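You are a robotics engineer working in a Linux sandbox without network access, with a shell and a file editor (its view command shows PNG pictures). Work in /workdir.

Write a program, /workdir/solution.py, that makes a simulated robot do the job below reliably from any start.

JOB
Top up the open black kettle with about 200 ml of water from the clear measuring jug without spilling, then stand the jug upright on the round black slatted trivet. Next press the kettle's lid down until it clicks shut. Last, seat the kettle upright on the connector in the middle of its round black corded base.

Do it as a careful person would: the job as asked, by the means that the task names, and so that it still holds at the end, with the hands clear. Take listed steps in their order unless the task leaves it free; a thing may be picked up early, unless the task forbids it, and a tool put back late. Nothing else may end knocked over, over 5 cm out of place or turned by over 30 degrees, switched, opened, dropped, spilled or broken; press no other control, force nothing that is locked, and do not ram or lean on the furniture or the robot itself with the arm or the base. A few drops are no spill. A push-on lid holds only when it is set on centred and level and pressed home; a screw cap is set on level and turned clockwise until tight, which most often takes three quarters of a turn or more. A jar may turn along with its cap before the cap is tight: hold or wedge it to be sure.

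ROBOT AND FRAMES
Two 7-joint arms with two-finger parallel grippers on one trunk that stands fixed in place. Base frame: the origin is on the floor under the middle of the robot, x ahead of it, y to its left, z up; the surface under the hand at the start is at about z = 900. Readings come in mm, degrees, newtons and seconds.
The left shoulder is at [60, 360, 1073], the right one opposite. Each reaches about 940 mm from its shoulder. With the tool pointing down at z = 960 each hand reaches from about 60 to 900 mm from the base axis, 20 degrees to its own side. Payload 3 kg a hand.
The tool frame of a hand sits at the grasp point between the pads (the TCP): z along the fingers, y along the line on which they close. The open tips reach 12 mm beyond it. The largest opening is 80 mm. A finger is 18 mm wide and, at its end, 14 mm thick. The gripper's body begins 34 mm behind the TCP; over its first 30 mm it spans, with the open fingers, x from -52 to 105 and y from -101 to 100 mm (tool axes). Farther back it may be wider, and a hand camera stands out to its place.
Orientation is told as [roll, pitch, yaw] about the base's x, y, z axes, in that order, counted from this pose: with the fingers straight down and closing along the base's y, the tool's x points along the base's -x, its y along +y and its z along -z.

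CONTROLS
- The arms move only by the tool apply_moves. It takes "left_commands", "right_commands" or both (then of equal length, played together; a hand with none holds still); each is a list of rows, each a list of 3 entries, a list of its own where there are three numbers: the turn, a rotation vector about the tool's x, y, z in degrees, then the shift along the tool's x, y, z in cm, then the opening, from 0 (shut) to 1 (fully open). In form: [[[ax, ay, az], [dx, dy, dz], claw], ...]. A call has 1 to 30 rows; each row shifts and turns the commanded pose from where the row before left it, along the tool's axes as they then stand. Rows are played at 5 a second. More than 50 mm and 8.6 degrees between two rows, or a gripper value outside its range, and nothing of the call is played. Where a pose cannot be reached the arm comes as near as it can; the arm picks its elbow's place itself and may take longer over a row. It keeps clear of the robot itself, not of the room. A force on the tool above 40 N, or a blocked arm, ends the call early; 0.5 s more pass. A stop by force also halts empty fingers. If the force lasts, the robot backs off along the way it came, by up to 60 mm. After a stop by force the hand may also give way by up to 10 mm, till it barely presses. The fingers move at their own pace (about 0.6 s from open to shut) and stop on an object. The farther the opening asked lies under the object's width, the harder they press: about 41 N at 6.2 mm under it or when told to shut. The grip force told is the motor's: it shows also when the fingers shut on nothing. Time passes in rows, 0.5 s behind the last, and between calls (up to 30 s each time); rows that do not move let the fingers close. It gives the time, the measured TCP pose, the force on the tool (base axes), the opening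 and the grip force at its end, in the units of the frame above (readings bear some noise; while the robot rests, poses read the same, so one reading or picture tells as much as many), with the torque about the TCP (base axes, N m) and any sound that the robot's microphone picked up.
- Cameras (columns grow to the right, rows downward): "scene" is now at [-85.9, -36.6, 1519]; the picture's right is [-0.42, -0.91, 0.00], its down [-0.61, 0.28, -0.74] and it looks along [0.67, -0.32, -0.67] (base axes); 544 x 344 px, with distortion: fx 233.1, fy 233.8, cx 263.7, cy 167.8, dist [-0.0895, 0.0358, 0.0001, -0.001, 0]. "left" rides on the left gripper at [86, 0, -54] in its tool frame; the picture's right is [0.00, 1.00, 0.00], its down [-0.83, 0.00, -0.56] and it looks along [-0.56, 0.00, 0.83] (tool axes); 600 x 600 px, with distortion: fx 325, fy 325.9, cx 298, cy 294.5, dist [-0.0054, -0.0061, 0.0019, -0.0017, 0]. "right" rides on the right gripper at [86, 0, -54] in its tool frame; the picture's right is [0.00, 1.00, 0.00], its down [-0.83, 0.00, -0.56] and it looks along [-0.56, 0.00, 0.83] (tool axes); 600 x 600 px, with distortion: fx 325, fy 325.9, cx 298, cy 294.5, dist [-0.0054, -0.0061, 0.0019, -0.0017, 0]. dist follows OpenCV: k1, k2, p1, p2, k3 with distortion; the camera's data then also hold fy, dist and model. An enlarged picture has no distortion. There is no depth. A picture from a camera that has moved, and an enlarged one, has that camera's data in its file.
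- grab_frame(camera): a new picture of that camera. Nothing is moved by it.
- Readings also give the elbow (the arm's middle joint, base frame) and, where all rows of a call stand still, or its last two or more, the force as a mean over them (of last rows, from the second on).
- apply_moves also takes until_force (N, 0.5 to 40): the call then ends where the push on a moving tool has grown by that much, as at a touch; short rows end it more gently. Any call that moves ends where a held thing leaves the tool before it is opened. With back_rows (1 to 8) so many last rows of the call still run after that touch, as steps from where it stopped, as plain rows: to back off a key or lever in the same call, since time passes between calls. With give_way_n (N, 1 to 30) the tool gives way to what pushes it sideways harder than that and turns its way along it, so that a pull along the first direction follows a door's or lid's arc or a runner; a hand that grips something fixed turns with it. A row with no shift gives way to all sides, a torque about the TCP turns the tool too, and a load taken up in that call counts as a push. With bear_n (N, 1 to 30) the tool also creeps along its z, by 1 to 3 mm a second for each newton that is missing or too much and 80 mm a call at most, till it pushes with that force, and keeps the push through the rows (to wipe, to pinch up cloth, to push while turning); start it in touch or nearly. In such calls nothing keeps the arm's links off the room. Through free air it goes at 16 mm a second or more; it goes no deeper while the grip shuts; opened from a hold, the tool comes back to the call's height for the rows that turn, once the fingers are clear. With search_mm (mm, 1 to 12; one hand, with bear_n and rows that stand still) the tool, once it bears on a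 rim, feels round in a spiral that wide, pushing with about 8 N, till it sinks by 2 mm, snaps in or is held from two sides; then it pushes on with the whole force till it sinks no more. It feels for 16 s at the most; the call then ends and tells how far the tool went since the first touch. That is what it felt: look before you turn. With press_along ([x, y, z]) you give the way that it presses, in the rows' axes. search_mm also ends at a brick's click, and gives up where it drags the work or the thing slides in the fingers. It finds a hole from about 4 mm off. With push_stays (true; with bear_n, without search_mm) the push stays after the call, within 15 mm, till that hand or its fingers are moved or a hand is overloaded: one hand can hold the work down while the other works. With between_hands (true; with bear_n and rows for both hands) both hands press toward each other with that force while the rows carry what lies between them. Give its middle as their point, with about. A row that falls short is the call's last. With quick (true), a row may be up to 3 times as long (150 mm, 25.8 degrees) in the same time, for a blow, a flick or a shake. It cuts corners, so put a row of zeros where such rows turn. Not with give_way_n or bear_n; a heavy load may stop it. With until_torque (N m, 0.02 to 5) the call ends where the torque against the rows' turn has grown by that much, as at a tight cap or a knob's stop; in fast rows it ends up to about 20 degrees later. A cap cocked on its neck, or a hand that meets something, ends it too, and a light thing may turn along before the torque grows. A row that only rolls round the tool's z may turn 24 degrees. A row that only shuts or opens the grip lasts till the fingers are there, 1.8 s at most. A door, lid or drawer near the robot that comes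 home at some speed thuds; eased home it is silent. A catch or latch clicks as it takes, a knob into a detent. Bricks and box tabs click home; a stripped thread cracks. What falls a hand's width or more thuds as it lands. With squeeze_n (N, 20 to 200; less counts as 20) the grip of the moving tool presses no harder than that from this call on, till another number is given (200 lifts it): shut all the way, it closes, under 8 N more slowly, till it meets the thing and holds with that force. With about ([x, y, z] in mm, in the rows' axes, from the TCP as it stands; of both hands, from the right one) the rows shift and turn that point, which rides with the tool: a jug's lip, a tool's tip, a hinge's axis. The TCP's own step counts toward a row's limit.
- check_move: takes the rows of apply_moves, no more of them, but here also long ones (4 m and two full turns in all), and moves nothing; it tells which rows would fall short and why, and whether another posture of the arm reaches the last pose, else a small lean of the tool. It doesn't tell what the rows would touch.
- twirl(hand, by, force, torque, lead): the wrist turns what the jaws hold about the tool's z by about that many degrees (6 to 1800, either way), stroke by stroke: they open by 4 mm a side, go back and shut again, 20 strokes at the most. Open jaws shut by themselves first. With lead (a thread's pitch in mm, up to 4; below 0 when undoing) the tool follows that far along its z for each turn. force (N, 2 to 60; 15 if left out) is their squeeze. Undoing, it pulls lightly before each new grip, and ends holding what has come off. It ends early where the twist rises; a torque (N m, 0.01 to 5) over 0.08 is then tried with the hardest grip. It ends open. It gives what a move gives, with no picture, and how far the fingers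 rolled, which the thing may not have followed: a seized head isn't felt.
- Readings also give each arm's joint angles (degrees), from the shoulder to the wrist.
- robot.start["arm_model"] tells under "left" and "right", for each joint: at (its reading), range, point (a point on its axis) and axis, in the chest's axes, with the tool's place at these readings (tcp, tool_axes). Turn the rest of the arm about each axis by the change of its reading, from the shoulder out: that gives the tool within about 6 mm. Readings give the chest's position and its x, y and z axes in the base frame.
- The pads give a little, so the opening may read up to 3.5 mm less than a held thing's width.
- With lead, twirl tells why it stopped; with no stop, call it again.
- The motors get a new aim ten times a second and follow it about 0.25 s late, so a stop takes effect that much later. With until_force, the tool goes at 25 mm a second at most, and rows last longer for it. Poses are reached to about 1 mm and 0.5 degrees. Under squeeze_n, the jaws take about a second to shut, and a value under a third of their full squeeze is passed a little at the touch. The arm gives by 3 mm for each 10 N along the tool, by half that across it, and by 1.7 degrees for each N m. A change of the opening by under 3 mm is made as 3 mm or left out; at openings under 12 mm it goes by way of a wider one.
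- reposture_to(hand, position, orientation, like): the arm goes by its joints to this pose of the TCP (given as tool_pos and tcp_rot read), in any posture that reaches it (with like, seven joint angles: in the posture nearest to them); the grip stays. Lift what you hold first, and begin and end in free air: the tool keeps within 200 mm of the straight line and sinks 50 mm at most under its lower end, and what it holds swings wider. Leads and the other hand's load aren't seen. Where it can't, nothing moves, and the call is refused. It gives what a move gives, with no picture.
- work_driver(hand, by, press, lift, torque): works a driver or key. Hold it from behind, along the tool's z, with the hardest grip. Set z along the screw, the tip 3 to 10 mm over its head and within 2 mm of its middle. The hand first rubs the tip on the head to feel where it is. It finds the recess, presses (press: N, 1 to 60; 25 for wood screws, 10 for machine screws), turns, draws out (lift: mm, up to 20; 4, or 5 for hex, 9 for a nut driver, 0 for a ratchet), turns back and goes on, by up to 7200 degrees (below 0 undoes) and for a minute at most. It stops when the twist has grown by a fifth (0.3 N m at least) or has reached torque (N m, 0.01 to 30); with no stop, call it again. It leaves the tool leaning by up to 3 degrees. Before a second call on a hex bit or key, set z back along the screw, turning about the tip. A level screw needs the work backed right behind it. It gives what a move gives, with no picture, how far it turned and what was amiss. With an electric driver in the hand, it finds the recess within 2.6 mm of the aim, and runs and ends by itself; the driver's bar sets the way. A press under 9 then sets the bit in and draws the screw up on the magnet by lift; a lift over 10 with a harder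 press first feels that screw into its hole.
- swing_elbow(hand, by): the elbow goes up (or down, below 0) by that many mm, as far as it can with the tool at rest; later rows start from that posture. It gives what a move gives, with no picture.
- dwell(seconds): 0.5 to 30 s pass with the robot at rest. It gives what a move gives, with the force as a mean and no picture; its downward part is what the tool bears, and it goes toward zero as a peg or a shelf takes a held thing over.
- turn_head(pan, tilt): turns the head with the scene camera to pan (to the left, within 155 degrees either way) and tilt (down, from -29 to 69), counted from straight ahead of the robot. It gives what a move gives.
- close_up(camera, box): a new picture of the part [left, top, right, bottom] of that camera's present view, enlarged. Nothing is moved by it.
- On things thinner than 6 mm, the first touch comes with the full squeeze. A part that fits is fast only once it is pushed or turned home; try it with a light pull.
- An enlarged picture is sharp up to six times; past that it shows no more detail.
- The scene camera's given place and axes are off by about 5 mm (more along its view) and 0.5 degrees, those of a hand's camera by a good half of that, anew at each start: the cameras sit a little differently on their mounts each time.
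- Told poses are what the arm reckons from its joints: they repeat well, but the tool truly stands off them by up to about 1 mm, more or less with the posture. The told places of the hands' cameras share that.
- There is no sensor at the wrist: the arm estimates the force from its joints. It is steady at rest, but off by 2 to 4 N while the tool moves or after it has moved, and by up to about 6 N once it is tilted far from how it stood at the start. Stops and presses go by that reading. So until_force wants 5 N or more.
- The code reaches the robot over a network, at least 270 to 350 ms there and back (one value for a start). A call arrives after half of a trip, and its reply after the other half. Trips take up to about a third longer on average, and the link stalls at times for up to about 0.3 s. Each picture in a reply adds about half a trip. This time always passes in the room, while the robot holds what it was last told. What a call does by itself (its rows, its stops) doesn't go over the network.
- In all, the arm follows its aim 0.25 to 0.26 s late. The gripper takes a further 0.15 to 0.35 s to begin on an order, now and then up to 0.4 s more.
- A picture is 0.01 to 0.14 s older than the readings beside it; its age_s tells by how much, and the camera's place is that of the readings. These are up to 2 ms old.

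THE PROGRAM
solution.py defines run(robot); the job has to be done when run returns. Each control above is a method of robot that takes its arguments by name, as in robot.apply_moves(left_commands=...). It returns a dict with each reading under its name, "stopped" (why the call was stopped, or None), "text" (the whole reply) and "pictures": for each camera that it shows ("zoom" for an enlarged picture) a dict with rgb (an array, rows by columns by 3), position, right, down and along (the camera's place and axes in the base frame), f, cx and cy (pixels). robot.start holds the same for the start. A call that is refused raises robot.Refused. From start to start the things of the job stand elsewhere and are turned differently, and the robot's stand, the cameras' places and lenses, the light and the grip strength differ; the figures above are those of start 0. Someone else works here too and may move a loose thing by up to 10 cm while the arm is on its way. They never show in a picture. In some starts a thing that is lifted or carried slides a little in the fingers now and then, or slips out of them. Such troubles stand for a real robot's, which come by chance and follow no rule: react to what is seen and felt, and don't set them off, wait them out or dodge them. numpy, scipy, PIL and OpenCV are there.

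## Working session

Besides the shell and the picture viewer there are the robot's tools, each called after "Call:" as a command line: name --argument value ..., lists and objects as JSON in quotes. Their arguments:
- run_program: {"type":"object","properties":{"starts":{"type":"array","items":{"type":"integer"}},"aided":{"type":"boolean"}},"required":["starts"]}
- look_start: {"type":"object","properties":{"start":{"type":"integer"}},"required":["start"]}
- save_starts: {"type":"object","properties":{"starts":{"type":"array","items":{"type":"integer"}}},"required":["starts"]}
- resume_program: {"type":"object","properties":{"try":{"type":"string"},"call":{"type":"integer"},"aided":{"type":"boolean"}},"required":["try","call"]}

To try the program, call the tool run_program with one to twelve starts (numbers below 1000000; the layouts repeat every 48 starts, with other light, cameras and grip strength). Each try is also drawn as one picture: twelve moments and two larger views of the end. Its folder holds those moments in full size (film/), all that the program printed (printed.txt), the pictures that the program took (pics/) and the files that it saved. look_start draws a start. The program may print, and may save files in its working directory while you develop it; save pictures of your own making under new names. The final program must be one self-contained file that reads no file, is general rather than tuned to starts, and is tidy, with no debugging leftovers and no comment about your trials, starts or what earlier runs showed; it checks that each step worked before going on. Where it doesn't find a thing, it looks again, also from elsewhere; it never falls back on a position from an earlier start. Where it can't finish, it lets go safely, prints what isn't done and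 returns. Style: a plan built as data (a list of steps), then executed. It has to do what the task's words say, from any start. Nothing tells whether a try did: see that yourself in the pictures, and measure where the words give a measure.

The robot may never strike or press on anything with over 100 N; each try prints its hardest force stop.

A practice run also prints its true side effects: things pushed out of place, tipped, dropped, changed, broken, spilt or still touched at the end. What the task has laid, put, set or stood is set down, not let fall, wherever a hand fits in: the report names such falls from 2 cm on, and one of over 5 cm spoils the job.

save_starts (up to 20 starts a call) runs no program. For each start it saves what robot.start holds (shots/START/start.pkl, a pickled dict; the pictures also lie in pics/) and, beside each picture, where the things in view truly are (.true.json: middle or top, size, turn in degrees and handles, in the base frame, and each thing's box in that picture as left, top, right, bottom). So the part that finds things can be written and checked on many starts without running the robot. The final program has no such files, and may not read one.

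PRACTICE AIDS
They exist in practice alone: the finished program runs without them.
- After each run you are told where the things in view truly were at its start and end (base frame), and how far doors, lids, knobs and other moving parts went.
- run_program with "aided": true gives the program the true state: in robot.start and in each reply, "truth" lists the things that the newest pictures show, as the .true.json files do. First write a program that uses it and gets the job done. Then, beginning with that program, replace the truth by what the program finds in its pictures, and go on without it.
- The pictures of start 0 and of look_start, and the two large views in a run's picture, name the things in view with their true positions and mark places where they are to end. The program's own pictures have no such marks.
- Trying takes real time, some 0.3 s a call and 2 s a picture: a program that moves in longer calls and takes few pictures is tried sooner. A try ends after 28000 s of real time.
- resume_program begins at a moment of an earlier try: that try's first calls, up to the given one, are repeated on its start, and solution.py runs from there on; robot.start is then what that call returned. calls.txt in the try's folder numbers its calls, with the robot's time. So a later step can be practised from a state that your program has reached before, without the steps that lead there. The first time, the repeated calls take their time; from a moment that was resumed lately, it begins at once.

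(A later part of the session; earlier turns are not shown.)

```bash
cd /workdir && cat src/g_steps.py src/e_robot.py src/z_debug.py; cat /tmp/x.py
```

```text
# ---------------------------------------------------------------- the steps

WANTED = 200.0
ATTEMPTS = 4


def find_things(job):
    job.survey()


def tip_jug(job, tilt):
    """Tips the jug over the kettle, and back. Returns the water that the tilt it got to has left in it."""
    kettle, yaw = job.things["kettle"], place_of(job.load())[3]

    def tip(tilts, speed):
        job.body.follow(job.hand, job.grip, [pouring_place(kettle, yaw, t) for t in tilts], speed)

    job.feel_grip()
    try:
        tip([20, 35, 44], 20)
        for aim in (50, tilt - 3, tilt):
            job.feel_grip()
            tip(np.linspace(place_of(job.load())[4], aim, 4)[1:], 4)
        job.body.call("dwell", seconds=4)
        job.feel_grip()
        return np.interp(place_of(job.load())[4], *STAYS_IN_JUG)
    finally:
        if job.body.grips(job.hand):
            tip([48], 15)
            job.body.call("dwell", seconds=1)
            tip([35, 20], 20)


def pour(job):
    last_look = job.take(job.arrange(["jug", "kettle"], job.for_pouring), HOVER)
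    job.body.call("dwell", seconds=2)
    view = job.feel_grip()
    if job.first_fill is None:
        fill, clearness = water_in([(job.things["jug"], last_look), (job.load(), view)], WANTED - 30, 3 * WANTED)
        if clearness < 0.1:
            raise Trouble("the water level is not to be seen")
        job.first_fill = job.fill = fill
    rest = aim = max(job.first_fill - WANTED, 0)
    for _ in range(3):
        job.bring(pouring_legs, "kettle")
        expected = tip_jug(job, np.interp(aim, *STAYS_IN_JUG[::-1, ::-1]))
        job.advance(gauging_legs(job.things, job.grip))
        job.body.call("dwell", seconds=2)
        view = job.feel_grip()
        fill, clearness = water_in([(job.load(), view)], expected - 50, expected + 50)
        job.fill = fill if clearness > 0.15 else expected
        if job.fill < rest + 25:
            print(f"Poured about {job.first_fill - job.fill:.0f} ml.")
            return
        aim = max(expected - (job.fill - rest), 0)
    raise Trouble("too little water has left the jug")


def stand_jug(job):
    if job.held != "jug":
        job.take(job.arrange(["jug"], job.for_standing), HOVER)
        job.feel_grip()
    hand = job.hand
    job.bring(trivet_legs, "trivet")
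    job.set_down(np.r_[job.things["trivet"][:2, 3], TRIVET_TOP])
    job.confirm("jug", [hand, OTHER[hand]])
    job.in_use = ["kettle", "base"]


def shut_lid(job):
    body, found = job.body, []
    above = carry(job.things["kettle"], np.array([[105.0, 0, 370]]))[0]
    for hand in OTHER:
        room = Room(hand, room_posts(job.things, False), room_blocks(job.hob))
        for yaw in range(0, 360, 45):
            first = np.r_[above, yaw, 0]
            starts = job.room(hand).postures(pose_at(first) @ LID_GRIP, count=4)
            found += [Approach("kettle", hand, LID_GRIP, route)
                      for route in routes(room, starts, first, lid_legs(job.things["kettle"]))]
    if not found:
        raise Trouble("the lid is out of reach")
    _, hand, _, route = max(found, key=lambda a: worth(a) - 0.01 * np.linalg.norm(a.route.trail[0] - body.joints(a.hand)))
    job.go(hand, route, 4)
    job.watch(OTHER[hand], "kettle", swept_by(hand, np.vstack(route.trail)))
    job.confirm("kettle", list(OTHER))
    body.set_claw(hand, 0.0)
    down, swing, press, up = (part.ways(route.place)[0] for part in lid_legs(job.things["kettle"]))
    job.hand = hand
    body.follow(hand, LID_GRIP, down, 15)
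    body.follow(hand, LID_GRIP, swing, 6)
    body.call("dwell", seconds=1)
    pressed = body.follow(hand, LID_GRIP, press, 4, until_force=10)
    job.lid_open = not pressed or body.tool(hand)[2, 3] - job.things["kettle"][2, 3] > 243
    body.follow(hand, LID_GRIP, up, 15)
    job.let_go()
    if job.lid_open:
        raise Trouble("the lid did not shut")


def seat_kettle(job):
    job.look_at("base")
    job.look_at("kettle")
    job.take(job.arrange(["kettle"], job.for_seating), HOVER)
    job.feel_grip()
    job.bring(seating_legs, "base")
    job.set_down(np.r_[job.things["base"][:2, 3], KETTLE_SEAT])
    job.confirm("kettle", list(OTHER))


def clear_hands(job):
    for hand in OTHER:
        job.rest(hand)


PLAN = [
    ("find the jug, the kettle, the trivet and the base", find_things),
    ("pour 200 ml from the jug into the kettle", pour),
    ("stand the jug on the trivet", stand_jug),
    ("press the kettle's lid shut", shut_lid),
    ("seat the kettle on its base", seat_kettle),
    ("take the hands clear", clear_hands),
]


def attempt(job, what, *actions):
    """Does some actions in turn. Returns whether they all worked."""
    try:
        for action in actions:
            action(job)
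    except Trouble as trouble:
        print(f"Trouble while trying to {what}: {trouble}.")
        return False
    return True


def run(robot):
    job = Job(robot)
    for i, (what, step) in enumerate(PLAN):
        tries = [[step]] + [[Job.free_hands, Job.survey, step]] * (ATTEMPTS - 1)
        if not any(attempt(job, what, *actions) for actions in tries):
            attempt(job, "let go safely", Job.free_hands, clear_hands)
            print("Not done: " + "; ".join(what for what, _ in PLAN[i:-1]) + ".")
            return
    print("Done.")
# ---------------------------------------------------------------- the robot

class Body:
    """The robot's moves, each checked for having come about."""

    def __init__(self, robot):
        self.robot, self.reply = robot, robot.start
        self.claw = {"left": 1.0, "right": 1.0}

    def call(self, name, **arguments):
        try:
            reply = getattr(self.robot, name)(**arguments)
        except self.robot.Refused as refusal:
            raise Trouble(f"{name} was refused: {refusal}")
        if "left_tool_pos" in reply:
            self.reply = reply
        return reply

    def joints(self, hand):
        return np.array(self.reply[hand + "_joint angles"], float)

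    def tool(self, hand):
        turn = Rotation.from_euler("xyz", self.reply[hand + "_tcp_rot"], degrees=True).as_matrix()
        return pose(self.reply[hand + "_tool_pos"], turn @ TOOL_DOWN)

    def width(self, hand):
        return self.reply[hand + "_grip_width"]

    def grips(self, hand):
        return self.claw[hand] == 0 and 4 < self.width(hand) < 32

    def play(self, hand, tools, **options):
        """Plays one row for each tool pose. Returns whether a touch that was asked for ended it."""
        chain = np.array([self.tool(hand), *tools])
        rows = [[turn_between(np.eye(4), d).tolist(), (d[:3, 3] / 10).tolist(), self.claw[hand]]
                for d in np.linalg.inv(chain[:-1]) @ chain[1:]]
        for i in range(0, len(rows), 30):
            reply = self.call("apply_moves", **{hand + "_commands": rows[i:i + 30]}, **options)
            if "out of reach" in reply["text"]:
                raise Trouble(f"the {hand} hand fell short")
            if reply["stopped"]:
                if "until_force" in options and "asked" in reply["text"]:
                    return True
                raise Trouble(f"the {hand} hand was stopped: {reply['stopped']}")
        return False

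    def follow(self, hand, grip, places, speed=25.0, **options):
        """Takes the frame that the tool rides on through places, at up to `speed` mm a row."""
        start = self.tool(hand) @ np.linalg.inv(grip)
        points = np.vstack([place_of(start), places])
        points[0, 3] = points[1, 3] + wrap(points[0, 3] - points[1, 3])
        fine = np.vstack([points[:1]] + [np.linspace(a, b, 25)[1:] for a, b in zip(points, points[1:])])
        tools = pose_at(fine) @ grip
        shifts = np.linalg.norm(np.diff(tools[:, :3, 3], axis=0), axis=1)
        turns = np.linalg.norm(np.diff(fine[:, 3:], axis=0), axis=1)
        along = np.r_[0, np.cumsum(np.maximum(shifts, 5.5 * turns) + 1e-9)]
        roll = turn_between(pose_at(points[0]), start)
        count = math.ceil(max(along[-1], 5.5 * np.linalg.norm(roll)) / speed) + 2
        calls = math.ceil(count / 28)
        count = math.ceil(count / calls) + 2
        pace = np.minimum(np.minimum(np.arange(1, count + 1), np.arange(count, 0, -1)), 3)
        for k in range(calls):
            share = (k + np.cumsum(pace) / pace.sum()) / calls
            frames = pose_at(np.column_stack([np.interp(share * along[-1], along, c) for c in fine.T]))
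            frames[:, :3, :3] = frames[:, :3, :3] @ Rotation.from_rotvec(np.outer(1 - share, roll), True).as_matrix()
            if self.play(hand, frames @ grip, **options):
                return True
        return False

    def shift(self, hand, by, speed=15.0, **options):
        count = math.ceil(np.linalg.norm(by) / speed)
        return self.play(hand, [pose(by * (i + 1) / count) @ self.tool(hand) for i in range(count)], **options)

    def set_claw(self, hand, opening):
        self.claw[hand] = opening
        self.play(hand, [self.tool(hand)] * 2)

    def take_posture(self, room, *goals):
        """Goes to the first of some postures that there is a way to. Returns whether it got to one."""
        paths = (room.path(self.joints(room.hand), goal) for goal in goals)
        return any(path and all(self.swing(room.hand, q) for q in path) for path in paths)

    def swing(self, hand, goal):
        """Moves the joints straight to a posture, in stretches short enough to keep to that line."""
        start = self.joints(hand)
        for q in np.linspace(start, goal, math.ceil(abs(goal - start).max() / 45 - 0.02) + 1)[1:]:
            tool = tool_at(hand, q)
            angles = Rotation.from_matrix(tool[:3, :3] @ TOOL_DOWN).as_euler("xyz", degrees=True)
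            try:
                reply = self.call("reposture_to", hand=hand, position=tool[:3, 3].tolist(), orientation=angles.tolist(),
                                  like=q.tolist())
            except Trouble:
                return False
            if reply["stopped"]:
                raise Trouble(f"the {hand} arm was stopped: {reply['stopped']}")
            if math.dist(links(self.joints(hand))[1], links(q)[1]) > 80:
                return False
        return True




# ---- dev only
import pickle,time as _time
np.set_printoptions(suppress=True,precision=1,linewidth=200)
LOG=open('log.txt','w');DATA=[];_J=[]
def note(*a): print(*a,file=LOG,flush=True)
def true_things(r):
    T={t['name']:t for t in r.get('truth',[])};o={}
    for n,k,off in(('jug','measuring jug',15.5),('kettle','kettle',31.5)):
        if k in T: o[n]=np.r_[np.array(T[k]['centre'][:2])-off*heading(T[k]['yaw'])[:2],T[k]['foot_top_z'][0],T[k]['yaw'],T[k]['tilt']]
    for n,k in(('trivet','trivet'),('base','kettle base')):
        if k in T: o[n]=np.r_[T[k].get('top',T[k].get('centre')),0,0]
    return o
TRUTH={}
_call=Body.call
def call(self,name,**a):
    try: r=_call(self,name,**a)
    except Trouble as e:
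        note('   ! refused',name,str(e)[-60:],a.get('hand'),self.joints(a.get('hand','left')),'->',np.array(a.get('like',0)),np.array(a.get('position',0)),'other',self.joints(OTHER[a.get('hand','left')]));raise
    if name=='grab_frame': TRUTH.update(true_things(r))
    elif r.get('stopped') or 'heard' in r['text'] or 'out of reach' in r['text']: note('   !',name,r.get('stopped'),[l[:200] for l in r['text'].split('\n') if 'heard' in l or 'reach' in l])
    if name=='reposture_to':
        d=self.joints(a['hand'])-a['like']
        if abs(d).max()>8: note('   ! posture off',np.array(a['like']),d)
    CALLS[0]+=1
    return r
CALLS=[0];Body.call=call
def logged(name,fmt):
    f=globals()[name]
    def g(*a,**k):
        r=f(*a,**k);fmt(r,*a,**k);return r
    globals()[name]=g
def shname(sh): return next((k for k,v in SHAPES.items() if v is sh),'?')
def f_search(r,sh,views,*a):
    n=shname(sh).split()[-1];note('  search',shname(sh),' | '.join('%s %.2f %d'%(place_of(t)[[0,1,3]],s,c) for t,s,c in r[:2]),'err',(place_of(r[0][0])-TRUTH[n])[[0,1,3]] if n in TRUTH else '')
    keep('search',shname(sh),views,r[0][0])
def f_hand(r,sh,grip,tool,views):
    n=shname(sh).split()[-1];d=np.linalg.inv(grip)@np.linalg.inv(r[0])@tool
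    note('  in_hand',n,place_of(r[0]),'roll %.1f'%math.degrees(math.asin(r[0][2,1])),'%.2f'%r[1],'moved',np.r_[d[:3,3],turn_between(np.eye(4),d)],'true',TRUTH.get(n))
    keep('hand',shname(sh),views,r[0],grip,tool)
def keep(kind,sh,views,t,*more):
    DATA.append((kind,sh,[dict(v.__dict__,rgb=cv2.imencode('.jpg',v.rgb.astype(np.uint8),[1,97])[1],light=None,clear=cv2.imencode('.png',v.clear)[1]) for v in views],t,*more));note('     #%d call %d'%(len(DATA)-1,CALLS[0]))
logged('search',f_search);logged('in_hand',f_hand)
def f_water(r,S,a,b): note('  water %.0f %.2f'%r,'in %.0f..%.0f'%(a,b),['%.0f %.2f'%_water([s],a,b) for s in S],'free %.0f %.2f'%_water(S,0,700))
_water=water_in;logged('water_in',f_water)
def method(name,fmt):
    f=getattr(Job,name)
    def g(self,*a,**k):
        t=_time.time();r=f(self,*a,**k);fmt(self,r,_time.time()-t,*a,**k);return r
    setattr(Job,name,g)
def fa(r): return (r.name,r.hand,r.grip[:3,3].round().tolist(),r.grip[:3,2].round(1).tolist(),'ease %.1f cost %.1f'%(r.route.ease,r.route.cost),r.route.place.round().tolist())
method('arrange',lambda s,r,t,names,*a,**k:note('  arranged',names,'%.1fs'%t,r and fa(r[0])))
method('slide',lambda s,r,t,a:note('  slid',fa(a),'to',place_of(slid_to(a)),'is',place_of(s.things[a.name])))
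method('take',lambda s,r,t,*a:note('  took',s.held,s.body.width(s.hand),s.body.reply[s.hand+'_grasp_force'],'F',s.body.reply[s.hand+'_ft_force']))
method('stays',lambda s,r,t,n:note('  stays',n,r,place_of(s.things[n])[[0,1,3]],'true',TRUTH.get(n)))
method('confirm',lambda s,r,t,n,*a:note('  confirmed',n,place_of(s.things[n]),'true',TRUTH.get(n)))
method('advance',lambda s,r,t,*a,**k:note('  advanced',place_of(s.load()),s.body.joints(s.hand).round(),'w',s.body.width(s.hand)))
method('watch',lambda s,r,t,h,n,*a:note('  watch',h,n,s.body.tool(h)[:3,3].round(),'%.1fs'%t))
def wrapstep(what,step):
    def g(job):
        _J[:]=[job];note('==',what,'t',job.body.reply['t'],'call',CALLS[0])
        try: return step(job)
        except Trouble as e: note('TROUBLE',e,'call',CALLS[0]);raise
    return what,g
_lg=Job.let_go
def lg(s): note('  let go',place_of(s.load()) if s.held else '','F',s.body.reply[s.hand+'_ft_force'],'call',CALLS[0]);_lg(s)
Job.let_go=lg
PLAN[:]=[wrapstep(*p) for p in PLAN]
_run=run
def run(robot):
    try: _run(robot)
    finally: pickle.dump(DATA,open('data.pkl','wb'));note('end t',_J[0].body.reply['t'])
def referee(job):
    b=job.body;hand='right';o=[]
    for rep in range(2):
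        room=job.room(hand,job.arm(OTHER[hand]));c=job.things['jug'][:3,3]+30*UP
        L=room.lookouts(b.joints(hand),'jug',c+ring(50,0,8),[300,380],[20,30],job.arm(OTHER[hand]))
        if rep: L=[q for q in L if math.dist(tool_at(hand,q)[:3,3],b.tool(hand)[:3,3])>300]
        if not b.take_posture(room,*L[:8]): continue
        v=job.view(hand);u=v.project(c);r=95*pixels_per_mm(v,c[None])
        z=b.call('close_up',camera=hand,box=[int(x) for x in(u[0]-r,u[1]-r,u[0]+r,u[1]+r)])['pictures']['zoom']
        t=pose_at(TRUTH['jug']*[1,1,1,1,0]);o.append((t,View(z,job.mounts[hand])));ZZ.append((t,z,job.mounts[hand]))
    note('REFEREE',['%.0f %.2f'%_water([s],5,600) for s in o]);pickle.dump(ZZ,open('zoom.pkl','wb'))
    return _water(o,5,600)[0]
ZZ=[]
def cal(job):
    V=referee(job)
    for k in range(4):
        if V<50: break
        last=job.take(job.arrange(["jug", "kettle"], job.for_pouring), HOVER);job.body.call("dwell", seconds=2);v=job.feel_grip()
        water_in([(job.things["jug"], last), (job.load(), v)], V-60, V+60)
        job.bring(pouring_legs, "kettle");ex=tip_jug(job, np.interp(max(V-100,35), *STAYS_IN_JUG[::-1, ::-1]))
        job.advance(gauging_legs(job.things, job.grip));job.body.call("dwell", seconds=2);v=job.feel_grip()
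        note('EXPECTED %.0f tilt %.1f'%(ex,np.interp(ex,*STAYS_IN_JUG[::-1, ::-1])));water_in([(job.load(), v)], ex - 60, ex + 60)
        job.set_down(job.things['jug'][:3,3]);job.look_at('jug');V=referee(job)
PLAN[1:]=[wrapstep('cal',cal)]
ATTEMPTS=1
```

```bash
cd /workdir && cat src/a_geom.py src/b_arm.py
```

```text
"""Top up the kettle from the jug, stand the jug on the trivet, shut the lid, seat the kettle.

Lengths are in mm, angles in degrees, volumes in ml. A pose is a 4x4 matrix in the base frame.
A place is (x, y, z, yaw, tilt): a thing's own x points to its handle, and tilt lowers its spout.
"""
import math
from collections import namedtuple

import cv2
import numpy as np
from scipy.spatial.distance import cdist
from scipy.spatial.transform import Rotation

COUNTER = 900.0
UP = np.array([0.0, 0.0, 1.0])
TOOL_DOWN = np.diag([-1.0, 1.0, -1.0])


class Trouble(Exception):
    """A step did not work out."""


# ---------------------------------------------------------------- geometry

def unit(v):
    return np.asarray(v, float) / np.linalg.norm(v, axis=-1, keepdims=True)


def wrap(angle):
    return (angle + 180.0) % 360.0 - 180.0


def heading(angle):
    a = np.radians(angle)
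    return np.stack([np.cos(a), np.sin(a), 0 * a], -1)


def bearing(v):
    return math.degrees(math.atan2(v[1], v[0]))


def about(axis, angle):
    """Rotation matrices about the x, y or z axis (0, 1, 2), for one angle or an array of them."""
    a = np.radians(angle)
    i, j = (axis + 1) % 3, (axis + 2) % 3
    r = np.zeros(np.shape(a) + (3, 3))
    r[..., axis, axis] = 1
    r[..., i, i] = r[..., j, j] = np.cos(a)
    r[..., j, i] = np.sin(a)
    r[..., i, j] = -r[..., j, i]
    return r


def pose(position, rotation=np.eye(3)):
    t = np.zeros(np.broadcast_shapes(np.shape(position)[:-1], rotation.shape[:-2]) + (4, 4))
    t[..., :3, :3], t[..., :3, 3], t[..., 3, 3] = rotation, position, 1
    return t


def pose_at(place):
    place = np.asarray(place, float)
    return pose(place[..., :3], about(2, place[..., 3]) @ about(1, -place[..., 4]))


def place_of(t):
    return np.r_[t[:3, 3], bearing(t[:3, 0]), math.degrees(math.asin(t[2, 0]))]


def moved(place, by):
    return np.r_[place[:3] + by, place[3:]]


def carry(t, points):
    """Points given in the frame t, in the frame that t is given in."""
    return points @ np.swapaxes(t[..., :3, :3], -1, -2) + t[..., None, :3, 3]


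def grid(*axes):
    return np.stack(np.meshgrid(*axes), -1).reshape(-1, len(axes)).astype(float)


def turn_between(a, b):
    return Rotation.from_matrix(a[:3, :3].T @ b[:3, :3]).as_rotvec(degrees=True)


def apart(a, b):
    """How far two poses of a thing differ, at its middle or toward its handle."""
    points = np.array([[0.0, 0, 0], [80, 0, 0]])
    return np.linalg.norm(carry(a, points) - carry(b, points), axis=1).max()


def lean(t):
    return math.degrees(math.acos(min(1.0, t[2, 2])))


# ---------------------------------------------------------------- the arms
# The model is the right arm's; the left arm is its mirror image.

JOINT_LOW = np.array([-164.0, -99, -164, 6, -164, -33, -209])
JOINT_HIGH = np.array([164.0, 99, 164, 174, 164, 179, 119])
SHOULDER = np.array([60.0, -360, 1073])
UPPER_ARM = np.array([82.5, 0, 316])
FOREARM = np.array([-82.5, 0, 384])
WRIST = np.array([-88.0, 0, 207])
MIRROR = {"right": np.ones(3), "left": np.array([1.0, -1, 1])}
OTHER = {"right": "left", "left": "right"}
CAMERA_MOUNT = pose([86, 0, -54], np.array([[0, -0.8275, -0.5615], [1, 0, 0], [0, -0.5615, 0.8275]]))
# Balls (x, y, z, radius) round the hand, in the tool frame.
HAND_BALLS = np.array([[0, -62, -66, 44], [0, 0, -66, 44], [0, 62, -66, 44], [80, 0, -66, 36],
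                       [0, -36, -8, 22], [0, 36, -8, 22]], float)
SHOULDER_BALLS = np.array([[*SHOULDER * side, 130] for side in MIRROR.values()])
NO_BALLS = np.zeros((0, 4))


def mirrored(hand, t):
    m = np.r_[MIRROR[hand], 1]
    return t * m[:, None] * m


def links(q):
    """The axes of the seven links and the places of elbow, wrist and TCP."""
    axes = [about(2, q[..., 0])]
    for i in range(1, 7):
        axes.append(axes[-1] @ about(1 if i % 2 else 2, q[..., i]))
    elbow = SHOULDER + axes[2] @ UPPER_ARM
    wrist = elbow + axes[3] @ FOREARM
    return axes, elbow, wrist, wrist + axes[5] @ WRIST


def tool_at(hand, q):
    axes, _, _, tcp = links(q)
    return mirrored(hand, pose(tcp, axes[6]))


def step_toward(hand, q, tools):
    """One least-motion step of the joints toward tool poses, as the robot makes it, and the gap it had."""
    tools = mirrored(hand, tools)
    axes, elbow, wrist, tcp = links(q)
    spin = np.stack([axes[i][..., 1 if i % 2 else 2] for i in range(7)], 1)
    arms = tcp[:, None] - np.stack([SHOULDER + 0 * tcp] * 3 + [elbow, wrist, wrist, tcp], 1)
    jacobian = np.concatenate([np.cross(spin, arms) / 1000, spin], 2)
    turn = np.cross(axes[6], tools[..., :3, :3], axis=-2).sum(-1) / 2
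    gap = np.concatenate([(tools[..., :3, 3] - tcp) / 1000, turn], 1)
    pull = np.linalg.solve(np.swapaxes(jacobian, 1, 2) @ jacobian + 1e-5 * np.eye(6), gap[..., None])
    return q + np.degrees(jacobian @ pull)[..., 0], 1000 * np.linalg.norm(gap, axis=1)


def solve(hand, q, tools):
    """Postures at the tool poses, found from the guesses q, and which of them got there."""
    for _ in range(24):
        reached, gap = step_toward(hand, q, tools)
        step = reached - q
        q = q + step * (25 / np.maximum(abs(step).max(1, keepdims=True), 25))
        q = q.clip(JOINT_LOW + 3, JOINT_HIGH - 3)
    return q, (gap < 0.5) & (abs(tool_at(hand, q) - tools)[:, :3, :3].max((1, 2)) < 0.05)


def random_postures(count):
    return np.random.default_rng(0).uniform([-130, -70, -130, 50, -140, 0, -195], [130, 70, 130, 160, 140, 165, 105],
                                            (count, 7))


def balls_in(t, balls):
    centres = carry(t, balls[:, :3])
    return np.concatenate([centres, np.broadcast_to(balls[:, 3:], centres.shape[:-1] + (1,))], -1)


def arm_balls(hand, q):
    """Balls round the links, and the tool pose."""
    axes, elbow, wrist, tcp = links(q)
    upper, lower = SHOULDER + 316 * axes[2][..., 2], wrist - 384 * axes[3][..., 2]
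    flange = tcp - 207 * axes[6][..., 2]
    centres = np.stack([(SHOULDER + upper) / 2, (upper + elbow) / 2, elbow, 0.75 * lower + 0.25 * wrist,
                        (lower + wrist) / 2, 0.25 * lower + 0.75 * wrist, wrist, flange,
                        tcp - 130 * axes[6][..., 2]], -2) * MIRROR[hand]
    radii = np.broadcast_to([70.0, 75, 90, 65, 75, 90, 90, 70, 55], centres.shape[:-1])
    return np.concatenate([centres, radii[..., None]], -1), mirrored(hand, pose(tcp, axes[6]))


def gap_to_posts(balls, posts):
    """Least distance from balls to upright cylinders (x, y, top, radius)."""
    d = balls[..., None, :3] - posts[:, :3]
    side = np.hypot(d[..., 0], d[..., 1]) - posts[:, 3]
    outside = np.hypot(np.maximum(side, 0), np.maximum(d[..., 2], 0))
    return (outside - balls[..., 3:]).min((-1, -2), initial=999)


def gap_to_balls(balls, others):
    d = cdist(balls.reshape(-1, 4)[:, :3], others[:, :3]) - others[:, 3]
    return (d.min(1, initial=999).reshape(balls.shape[:-1]) - balls[..., 3]).min(-1)


def gap_to_blocks(balls, blocks):
    d = np.maximum(blocks[:, 0] - balls[..., None, :3], balls[..., None, :3] - blocks[:, 1])
    return (np.sqrt((np.maximum(d, 0) ** 2).sum(-1)) - balls[..., 3:]).min((-1, -2), initial=999)


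class Room:
    """What one arm has to keep clear of: the things as posts by name, fixed blocks, and the other arm's balls."""

    def __init__(self, hand, posts, blocks, other_arm=NO_BALLS):
        self.hand, self.posts, self.blocks, self.other_arm = hand, posts, blocks, other_arm

    def posts_but(self, *names):
        return np.vstack([NO_BALLS] + [posts for name, posts in self.posts.items() if name not in names])

    def ease(self, q, touching=(), held=None, load=NO_BALLS):
        """How much room postures leave, at the joints' limits and round the arm: under 0 there is none."""
        arm, tool = arm_balls(self.hand, q)
        hand = balls_in(tool, np.vstack([HAND_BALLS, load]))
        both = np.concatenate([arm, hand], -2)
        gap = np.minimum.reduce([
            gap_to_posts(arm, self.posts_but(held)) - 10,
            gap_to_posts(hand, self.posts_but(held, *touching)),
            gap_to_blocks(both, self.blocks),
            gap_to_balls(both, self.other_arm) - 20,
            gap_to_balls(hand, SHOULDER_BALLS),
            (arm[..., 2] - arm[..., 3]).min(-1) - COUNTER - 20,
            (hand[..., 2] - hand[..., 3])[..., :len(HAND_BALLS)].min(-1) - COUNTER])
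        joints = np.minimum(q - JOINT_LOW, JOINT_HIGH - q).min(-1) - 3
        return np.minimum.reduce([gap / 2, joints, q[..., 3] - 28])

    def postures(self, tool, touching=(), count=24):
        """A spread of postures that reach a tool pose and have room."""
        q, there = solve(self.hand, random_postures(300), tool)
        q = q[there]
        ease = self.ease(q, touching=touching)
        chosen = []
        for i in np.argsort(-ease):
            if ease[i] > 0 and all(abs(q[i] - other).max() > 9 for other in chosen):
                chosen.append(q[i])
        return chosen[:count]

    def lookouts(self, start, name, outline, distances, slopes, screen):
        """Roomy postures from which the camera sees a thing's outline past the screening balls, the handiest first."""
        distance, slope, turn, roll = grid(distances, slopes, range(0, 360, 20), range(0, 360, 45)).T
        axes = about(2, turn) @ about(1, 90 + slope) @ about(2, roll)
        eyes = outline.mean(0) - distance[:, None] * axes[:, :, 2]
        rays = (eyes[:, None] + np.linspace(0.1, 0.95, 12)[:, None, None, None] * (outline - eyes[:, None])).transpose(1, 2, 0, 3)
        rays = np.insert(rays, 3, 10, -1)
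        hidden = (np.minimum(gap_to_posts(rays, self.posts_but(name)), gap_to_balls(rays, screen)) < 0).mean(1)
        tools = np.tile(pose(eyes, axes @ about(0, -10)) @ np.linalg.inv(CAMERA_MOUNT), (3, 1, 1))
        q, there = solve(self.hand, np.repeat([start, *random_postures(2)], len(eyes), 0), tools)
        q, cost = q[there], np.tile(600 * hidden + 0.5 * distance, 3)[there]
        ease = self.ease(q)
        cost += np.linalg.norm(q - start, axis=1) - 8 * np.minimum(ease, 20)
        return [q[i] for i in np.argsort(cost) if ease[i] > 8]

    def path(self, start, goal):
        """Postures that lead from one posture to another in straight joint moves, or None."""
        spread = random_postures(300)
        share = np.linspace(0, 1, 30)[:, None, None]
        around = (spread - spread.mean(0)) * 0.3
        for vias in (goal[None], np.vstack([(start + goal) / 2 + around, start + around / 2, goal + around / 2, spread])):
            q = np.concatenate([start + share * (vias - start), vias + share * (goal - vias)])
            ease = self.ease(q)
            from_ends = [ease[i] - 2 + 0.2 * np.linalg.norm(q - q[i], axis=-1) for i in (0, -1)]
            vias = vias[(ease >= np.minimum(np.minimum(*from_ends), 8)).all(0)]
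            if len(vias):
                length = np.linalg.norm(vias - start, axis=1) + np.linalg.norm(vias - goal, axis=1)
                return [vias[length.argmin()], goal]
        return None


# On a leg the tool rides at `grip` on a frame, for which ways(place) lists the ways on from a place.
# A route's trail holds its start posture and then the postures passed on each leg.
Leg = namedtuple("Leg", "ways grip held touching load price")
Route = namedtuple("Route", "ease cost trail place ways")


def routes(room, starts, first, legs, least=0, slack=0, width=30):
    """Start postures and way points, leg by leg, the roomiest first. Some slack may be given for the first steps."""
    beam = [Route(20.0, 0.0, [q[None]], first, []) for q in starts]
    for leg in legs:
        trials = [(route, np.vstack([route.place, *way])) for route in beam for way in leg.ways(route.place)]
        if not trials:
            return []
        ease, q = np.array([r.ease for r, _ in trials]), np.array([r.trail[-1][-1] for r, _ in trials])
        points = np.array([way for _, way in trials])
        cost = np.array([r.cost for r, _ in trials]) + leg.price(points[:, -1])
        alive, trail = np.arange(len(trials)), [q.copy()]
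        for start, span in zip(points.swapaxes(0, 1), np.diff(points, axis=1).swapaxes(0, 1)):
            steps = np.ceil(np.maximum(np.linalg.norm(span[:, :3], axis=1) / 45, abs(span[:, 3:]).max(1) / 9))
            for i in range(1, int(steps.max()) + 1):
                go = alive[steps[alive] >= i]
                if not len(go):
                    break
                tools = pose_at(start[go] + span[go] * (i / steps[go])[:, None]) @ leg.grip
                reached = step_toward(room.hand, q[go], tools)[0]
                reached, gap = step_toward(room.hand, reached, tools)
                jump = abs(reached - q[go]).max(1)
                slack = max(slack - 3, 0)
                here = room.ease(reached, leg.touching, leg.held, leg.load) + slack
                ease[go] = np.minimum.reduce([ease[go], here, 40 - gap, 45 - jump])
                cost[go] += jump / 150
                q[go] = reached
                trail.append(q.copy())
                alive = alive[ease[alive] > least]
        trail = np.array(trail)
        beam = [Route(ease[i], cost[i], trials[i][0].trail + [trail[:, i]], points[i, -1],
                      trials[i][0].ways + [points[i, 1:]]) for i in alive[np.argsort((cost - ease)[alive])[:width]]]
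    return beam


def swept_by(hand, postures, load=NO_BALLS):
    """Balls round all that an arm passes through."""
    arm, tool = arm_balls(hand, postures)
    balls = np.concatenate([arm, balls_in(tool, np.vstack([HAND_BALLS, load]))], -2).reshape(-1, 4)
    return balls[np.unique(np.round(balls / [60, 60, 60, 30]), axis=0, return_index=True)[1]]
```

```bash
cd /workdir && cat src/d_vision.py; cat ed.py lg.sh dv.py toff.py
```

```text
# ---------------------------------------------------------------- seeing
# Each thing is found by laying the edges of its shape on the edges in the pictures.

def ring(radius, z, count=40):
    return heading(np.linspace(0, 360, count, endpoint=False)) * np.reshape(radius, (-1, 1)) + z * UP


def spouted_ring(radius, z, spout, count=72):
    off_spout = np.linspace(-180, 180, count, endpoint=False)
    return ring(radius + spout * np.exp(-(off_spout / 17.2) ** 2), z, count)


def turned(profile):
    return np.vstack([ring(radius, z) for radius, z in profile])


def box(low, high):
    return np.array([[x, y, z] for x in (low[0], high[0]) for y in (low[1], high[1]) for z in (low[2], high[2])], float)


def tube(points, radius):
    ball = np.vstack([ring(radius * math.cos(a), radius * math.sin(a), 12) for a in np.linspace(-1.3, 1.3, 7)])
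    return [np.vstack([ball + a, ball + b]) for a, b in zip(points, points[1:])]


def lid_frame(angle):
    return pose([63, 0, 198], about(1, angle))


def kettle_solids(lid_angle):
    handle = [(62, 179), (100, 179), (120, 163), (125, 120), (126, 65), (113, 46), (80, 36)]
    lid = [turned([(52, -8), (59, 0), (36, 5)]).clip([-42.5, -60, -60], 60) + [-62, 0, 0],
           turned([(12.3, 18), (12.3, 21.5), (8, 26)]) + [-75, 0, 0]]
    return ([turned([(76.5, 0), (78.8, 5), (69.6, 100), (57.5, 196)]),
             np.vstack([spouted_ring(57.5, 196, 18.5)[32:41], [-62, 0, 157]]),
             carry(pose_at([0, 0, 0, -60, 0]), box((97, -12, 20), (125.5, 12, 24)))]
            + tube(np.insert(handle, 1, 0, axis=1), 11.4) + [carry(lid_frame(lid_angle), part) for part in lid])


def both_fingers(parts, width):
    return [(np.array(part, float) + [0, width / 2, 0]) * [1, side, 1] for part in parts for side in (1, -1)]


def hand_solids(width):
    fingers = [box((-10, -1, -10), (10, 16, 12.5)),
               np.vstack([box((-11, 5, -14), (10, 18, -6)), box((-13, 4, -40), (13, 30, -24))])]
    return both_fingers(fingers, width) + [box((-34, -60, -60), (24, 60, -34))]


# The borders on a finger, in the tool frame with the pad's face at y = 0.
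FINGER_BORDERS = [[(8.0, 2.0, 10.4), (8.1, 13.0, 10.6)], [(8.4, 9.6, 9.5), (8.5, 9.6, -4.0)],
                  [(8.6, 14.5, 9.0), (8.9, 14.4, -4.5)], [(6.4, 8.8, -4.9), (-8.6, 8.6, -5.1)],
                  [(-9.4, 7.5, -4.9), (-9.0, 1.5, -5.0)], [(8.5, 16.6, -6.1), (10.6, 24.2, -21.0)],
                  [(-10.0, 9.0, -6.2), (-10.6, 16.9, -20.5)], [(9.4, 12.2, -22.9), (-7.6, 11.7, -23.2)]]
# A shape has dark solids, seen by their outline; thin lines, dark or light; or borders of any contrast.
SHAPES = {
    "jug": {"lines": [np.vstack([spouted_ring(58.75, 144.5, 12)] * 2)[:73]]},
    "open kettle": {"solids": kettle_solids(82)},
    "shut kettle": {"solids": kettle_solids(0)},
    "trivet": {"solids": [turned([(88, 11), (90, 14.5), (88, 18)])]},
    "base": {"solids": [turned([(88, 2), (90, 5), (90, 22)])]},
    "hob": {"solids": [box((0, -580, 2), (470, 0, 4))]},
}


def shape_in(t, shape):
    return {kind: [carry(t, part) for part in parts] for kind, parts in shape.items()}


class View:
    """A picture, the camera's true pose, and a mask of the parts that are not to be trusted."""

    def __init__(self, picture, mount=np.eye(4)):
        axes = np.column_stack([picture["right"], picture["down"], picture["along"]])
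        self.told = pose(picture["position"], Rotation.from_matrix(axes).as_matrix())
        self.pose = self.told @ mount
        self.focal = np.array([picture["f"], picture.get("fy", picture["f"])])
        self.centre = np.array([picture["cx"], picture["cy"]])
        self.lens = picture.get("dist", np.zeros(5))
        self.rgb = cv2.GaussianBlur(picture["rgb"].astype(np.float32), (0, 0), 0.6)
        self.light = self.rgb.max(2)
        self.clear = np.ones(self.light.shape, np.uint8)

    def project(self, points):
        p = (points - self.pose[:3, 3]) @ self.pose[:3, :3]
        xy = (p[..., :2] / np.maximum(p[..., 2:], 5)).clip(-1.6, 1.6)
        x, y, r2 = xy[..., :1], xy[..., 1:], (xy ** 2).sum(-1, keepdims=True)
        k1, k2, p1, p2 = self.lens[:4]
        bent = xy * (1 + k1 * r2 + k2 * r2 ** 2 + 2 * p1 * y + 2 * p2 * x) + r2 * [p2, p1]
        return self.centre + self.focal * bent

    def draw(self, mask, points, value):
        if ((points - self.pose[:3, 3]) @ self.pose[:3, 2]).max() > 20:
            cv2.fillConvexPoly(mask, cv2.convexHull(np.round(self.project(points)).astype(np.int32)), value)

    def hide(self, solids):
        for points in solids:
            self.draw(self.clear, points, 0)

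    def hide_balls(self, balls):
        self.hide([tube([ball[:3]] * 2, 1.08 * ball[3])[0] for ball in balls
                   if (ball[:3] - self.pose[:3, 3]) @ self.pose[:3, 2] > ball[3] / 2])

    def sample(self, image, pixels):
        flat = pixels.reshape(-1, pixels.shape[-2], 2).astype(np.float32)
        values = np.vstack([cv2.remap(image, part, None, cv2.INTER_LINEAR)
                            for part in np.array_split(flat, len(flat) // 30000 + 1)])
        return values.reshape(pixels.shape[:-1] + image.shape[2:])

    def sees(self, pixels, normals):
        return (self.sample(self.clear, pixels + 3 * normals) > 0) & (self.sample(self.clear, pixels - 3 * normals) > 0)


def spread_along(points, pixels, spacing):
    """Points at an even spacing along a line as it is pictured, and its normals there."""
    steps = np.diff(pixels, axis=0)
    ends = np.r_[0, np.cumsum(np.linalg.norm(steps, axis=1) + 1e-9)]
    at = np.arange(spacing / 2, ends[-1], spacing)
    i = np.searchsorted(ends, at) - 1
    share = ((at - ends[i]) / (ends[i + 1] - ends[i]))[:, None]
    return points[i] + share * (points[i + 1] - points[i]), unit(steps[i])[:, ::-1] * [1, -1]


def edges(shape, t, view, spacing=4.0):
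    """Points of a shape that show as edges in a view, in its own frame, and their outward normals in the picture."""
    found = [spread_along(line, view.project(carry(t, line)), spacing)
             for line in shape.get("lines", []) + shape.get("borders", [])]
    covered = np.zeros(view.light.shape, np.uint8)
    for solid in shape.get("solids", []):
        pixels = view.project(carry(t, solid))
        hull = cv2.convexHull(pixels.astype(np.float32), returnPoints=False)[:, 0]
        hull = np.r_[hull, hull[0]]
        found.append(spread_along(solid[hull], pixels[hull], spacing))
        view.draw(covered, carry(t, solid), 1)
    points, normals = (np.vstack(part) for part in zip(*found))
    if not len(points):
        return points, normals
    outside = view.sample(covered, view.project(carry(t, points)) + 3 * normals) == 0
    return points[outside], normals[outside]


def contrast(shape, view, pixels, normals, gap):
    """How much the picture looks like the shape's kind of edge at these pixels, from 0 to 1, and in grey levels."""
    inner, outer = (view.sample(view.light, pixels + side * gap * normals) for side in (-1, 1))
    change = abs(outer - inner) if "borders" in shape else outer - inner
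    if "lines" in shape:
        line = sum(view.sample(view.light, pixels + side * gap * normals) for side in (-0.3, 0, 0.3)) / 3
        change = np.maximum(np.minimum(inner, outer) - line, 0.6 * (line - np.maximum(inner, outer)))
    return np.maximum(change, 0) / (np.maximum(inner, outer) + 25), change


def pixels_per_mm(view, points):
    return view.focal[0] / np.median(np.linalg.norm(points - view.pose[:3, 3], axis=-1))


def matches(shape, t, view, reach):
    """Edge points of the shape, their normals, the nearest edges found in the picture, and how clear these are."""
    points, normals = edges(shape, t, view)
    pixels = view.project(carry(t, points))
    seen = view.sees(pixels, normals) if len(points) else np.zeros(0, bool)
    points, normals, pixels = points[seen], normals[seen], pixels[seen]
    if not len(points):
        return points, normals, pixels, np.zeros(0)
    offsets = np.arange(-reach, reach + 0.1, 0.25)
    probes = pixels[:, None] + offsets[:, None] * normals[:, None]
    gap = max(2.2, 2.6 * pixels_per_mm(view, carry(t, points))) if "lines" in shape else 1.2
    strength, change = contrast(shape, view, probes, normals[:, None], gap)
    peak = np.zeros(change.shape, bool)
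    peak[:, 1:-1] = (change[:, 1:-1] >= change[:, :-2]) & (change[:, 1:-1] > change[:, 2:])
    worth = peak * np.minimum(strength, 0.35) * (1 - 0.5 * (offsets / reach) ** 2)
    best, row = worth.argmax(1), np.arange(len(points))
    return points, normals, probes[row, best], np.clip(peak[row, best] * strength[row, best] / 0.12 - 0.3, 0, 1)


def nudged(t, change):
    return t @ pose(change[..., :3], Rotation.from_rotvec(change[..., 3:], degrees=True).as_matrix())


def refine(shape, guess, views, leeway, reaches=(9, 7, 5, 4, 3, 3)):
    """The pose that lays the shape's edges best on the pictures, the share of them that fit, and their count.

    leeway says how far the pose may be from the guess, along and about the thing's own axes.
    """
    change, leeway = np.zeros(6), np.maximum(leeway, 1e-4)
    for reach in reaches:
        pairs = [(view, *matches(shape, nudged(guess, change), view, reach)) for view in views]
        clearness = np.concatenate([pair[4] for pair in pairs])

        def misses(c):
            return np.concatenate([((view.project(carry(nudged(guess, c), points)) - found) * normals).sum(1)
                                   for view, points, normals, found, _ in pairs])

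        for _ in range(3):
            miss = misses(change)
            slope = np.column_stack([(misses(change + 0.05 * e) - miss) / 0.05 for e in np.eye(6)])
            weight = 0.3 * clearness / (1 + (miss / (0.25 * reach)) ** 2)
            change -= np.linalg.solve(slope.T * weight @ slope + np.diag(leeway ** -2.0),
                                      slope.T * weight @ miss + change / leeway ** 2)
    fitting = (clearness > 0.3) & (abs(misses(change)) < 2)
    return nudged(guess, change), fitting.sum() / max(len(fitting), 1), len(fitting)


def likeness(shape, t, nearby, views):
    """A rough score for each of many poses near t."""
    score, total = np.zeros(len(nearby)), 10
    for view in views:
        points, normals = edges(shape, t, view, 8)
        if len(points):
            scale = pixels_per_mm(view, carry(t, points))
            pixels = view.project(carry(nearby, points))
            if "lines" in shape:
                gap = max(2.4, 2.6 * scale)
                strength = np.max([contrast(shape, view, pixels + side * gap * normals, normals, gap)[0]
                                   for side in (-0.6, 0, 0.6)], 0).clip(0, 0.25)
            else:
                strength = contrast(shape, view, pixels, normals, np.clip(6 * scale, 4, 12))[0].clip(0, 0.6)
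            seen = view.sees(pixels, normals)
            score, total = score + (strength * seen).sum(1), total + (0.25 + 0.75 * seen).sum(1)
    return score / total


def search(shape, views, low, high, z, yaws):
    """Fits (pose, share, count) of an upright shape between two corners of the counter, the likeliest first."""
    step = 5 if "lines" in shape else 10
    near = pose(grid(*[np.arange(-40, 40, step) + step / 2] * 2, [0]))
    found = []
    for x, y, yaw in grid(np.arange(low[0], high[0], 80) + 40, np.arange(low[1], high[1], 80) + 40, yaws):
        t = pose_at([x, y, z, yaw, 0])
        score = likeness(shape, t, near @ t, views)
        found.append((score.max(), near[score.argmax()] @ t))
    chosen = []
    for _, t in sorted(found, key=lambda f: -f[0]):
        if len(chosen) < 8 and all(math.dist(t[:2, 3], c[:2, 3]) > 25 or abs(turn_between(t, c)[2]) > 25 for c in chosen):
            chosen.append(t)
    fits = [settle(shape, t, views, len(yaws) > 1) for t in chosen]
    return sorted(fits, key=merit, reverse=True)


def merit(fit):
    return fit[1] * fit[2] / (fit[2] + 30)


def settle(shape, guess, views, turning):
    """The best upright fit close to a guess."""
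    if turning:
        nearby = nudged(guess, grid([-3, 0, 3], [-3, 0, 3], [0], [0], [0], np.arange(-12, 13, 3)))
        guess = nearby[likeness(shape, guess, nearby, views).argmax()]
    return refine(shape, guess, views, [20, 20, 0, 0, 0, 20 * turning])


def in_hand(shape, grip, tool, views):
    """The fit of a held thing. It may have swivelled or slid between the flat pads, and seldom pried them apart."""
    to_tool = np.linalg.inv(grip)
    shape = shape_in(to_tool, shape)
    slides, turns = np.arange(-14, 15, 2), np.arange(-24, 25, 1.5)
    changes = [(0.0, [[0] * 6]), (0.02, grid([0], [0], [0], [0], turns, [0])), (0.06, grid(slides, [0], slides, [0], turns, [0])),
               (0.15, grid([0], [-4, 0, 4], [0], turns, [0], turns))]
    fits = []
    for doubt, tried in changes:
        change = tried[likeness(shape, tool, nudged(tool, np.array(tried, float)), views).argmax()]
        guess = nudged(tool, np.array(change, float))
        t, share, _ = refine(shape, guess, views, [2, 1, 2, 0.4, 3, 0.4], (10, 7, 5, 4, 3))
        off = np.linalg.inv(guess) @ t
        in_plane = np.r_[off[:3, 3], turn_between(guess, t)] * [1, 0, 1, 0, 1, 0]
        fits.append((share - doubt, nudged(guess, in_plane) @ to_tool))
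    return max(fits, key=lambda fit: fit[0])[::-1]


def stripes_on(t, views):
    """How strongly a dark disc is striped."""
    across = np.arange(-46, 46.1, 2)
    points = carry(t, grid(across, across, [18]))
    stripes = []
    for view in views:
        pixels = view.project(points)
        if view.sample(view.clear, pixels).mean() > 0.9:
            patch = view.sample(view.light, pixels).reshape(len(across), -1)
            stripes.append(abs(patch - cv2.GaussianBlur(patch, (0, 0), 4)).mean() / np.median(view.light))
    return max(stripes, default=0)


def jug_bore(z):
    return 47.5 + 0.069 * z


def water_edge(jug, view, levels):
    """How well the water's edge shows at each of some levels on the jug's axis."""
    around = heading(np.arange(0, 360, 3))
    depth = levels[:, None] - jug_bore(levels)[:, None] * (around @ jug[2, :3]) / jug[2, 2]
    pixels = view.project(carry(jug, (jug_bore(depth) + 1)[..., None] * around + depth[..., None] * UP))
    normals = unit(pixels - pixels.mean(1, keepdims=True))
    inner, outer = (np.log(view.sample(view.rgb, pixels + side * 1.5 * normals) + 10) for side in (-1, 1))
    darker = outer - inner
    return (darker[..., 0].clip(0, 0.25) + 2 * (darker[..., 0] - darker[..., 2]).clip(-0.05, 0.08)).mean(1)


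def water_in(sightings, least, most):
    """The volume within bounds that suits sightings (jug pose, view) best, and how clearly it shows."""
    levels = np.arange(4, 100, 0.25)
    volumes = math.pi * (levels - 3.5) * jug_bore((levels + 3.5) / 2) ** 2 / 1000
    score = np.mean([water_edge(*sighting, levels) for sighting in sightings], 0) * (volumes > least) * (volumes < most)
    return volumes[score.argmax()], score.max()


def true_mount(pictures, width):
    """Where a hand's camera really sits, from where it is told to, judged by the fingers in its pictures."""
    shape = shape_in(np.linalg.inv(CAMERA_MOUNT), {"borders": both_fingers(FINGER_BORDERS, width)})
    views = [View({**picture, "position": np.zeros(3), "right": [1, 0, 0], "down": [0, 1, 0], "along": UP})
             for picture in pictures]
    shifts = grid(*[np.arange(-11, 11.1, 0.8)] * 2, np.arange(-15, 15.1, 1.5))[:, None]
    points, normals = edges(shape, np.eye(4), views[0], 8)
    score = np.min([contrast(shape, view, view.project(points + shifts), normals, 2.5)[0] for view in views], 0)
    guess = pose(shifts[np.minimum(score, 0.3).sum(1).argmax(), 0])
    return np.linalg.inv(refine(shape, guess, views, [5, 5, 5, 0.3, 0.3, 0.3], (4, 3, 3, 2.5))[0])


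def sub(f,a,b):
    f='/workdir/src/'+f;s=open(f).read();assert s.count(a)==1,(f,a,s.count(a));open(f,'w').write(s.replace(a,b))
def between(f,a,b,new):
    f='/workdir/src/'+f;s=open(f).read();i=s.index(a);j=s.index(b,i) if b else len(s);open(f,'w').write(s[:i]+new+s[j:])
#!/bin/sh
grep -v '^     #' /workdir/runs/$1*/log.txt | cut -c1-${2:-170}
# usage: dv.py run idx... : overlays of kept views
exec(open('/workdir/V.py').read())
def views_of(rec):
    o=[]
    for d in rec[2]:
        v=View.__new__(View);v.__dict__.update(d);v.rgb=cv2.imdecode(d['rgb'],1).astype(np.float32);v.light=v.rgb.max(2);v.clear=cv2.imdecode(d['clear'],0);o.append(v)
    return o
def data(run): return pickle.load(open(glob.glob(f'/workdir/runs/{run}*/data.pkl')[0],'rb'))
if __name__=='__main__':
    D=data(sys.argv[1]);ims=[]
    for i in sys.argv[2:]:
        r=D[int(i)]
        ims+=[overlay(v,[(SHAPES[r[1]],r[3])]) for v in views_of(r)]
    sheet(ims,min(len(ims),3 if len(ims)!=4 else 2))
import time,sys,json
for f in('a_geom','b_arm','c_things','d_vision','e_robot','f_job','g_steps'): exec(open(f'/workdir/src/{f}.py').read())
from truths import layout,NS
np.set_printoptions(suppress=True,precision=0,linewidth=200)
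H=json.load(open('hobs.json'))
def job_of(n):
    j=Job(type('R',(),{'start':{}}));j.things={k:pose_at([v[0],v[1],900,v[3],0]) for k,v in layout(n).items()};j.hob=np.array(H[str(n)]);return j
def simslide(j,a):
    j.things[a.name]=slid_to(a);j.log+=f' {a.name}:{a.hand[0]}{[i for i,g in enumerate(SLIDING_GRIPS[a.name]) if g is a.grip][0]} e{a.route.ease:.0f}{a.route.ways[2][-1][[0,1,3]]}'
Job.slide=simslide
if __name__=='__main__':
  for n in ([int(x) for x in sys.argv[1:]] or NS):
    j=job_of(n);j.log='';t=time.time()
    a=j.arrange(['jug','kettle'],j.for_pouring);j.log+=' POUR '+str(a and (round(a[0].route.ease),[i for i,g in enumerate(POURING_GRIPS) if g is a[0].grip][0]))
    j.things['jug']=pose_at(a[0].route.ways[-1][0]) if a else j.things['trivet']
    j.lid_open=False;a=j.arrange(['kettle'],j.for_seating);j.log+=' SEAT %s'%(a and round(a[0].route.ease))
    print(n,j.log,'%.0fs'%(time.time()-t),flush=True)
```

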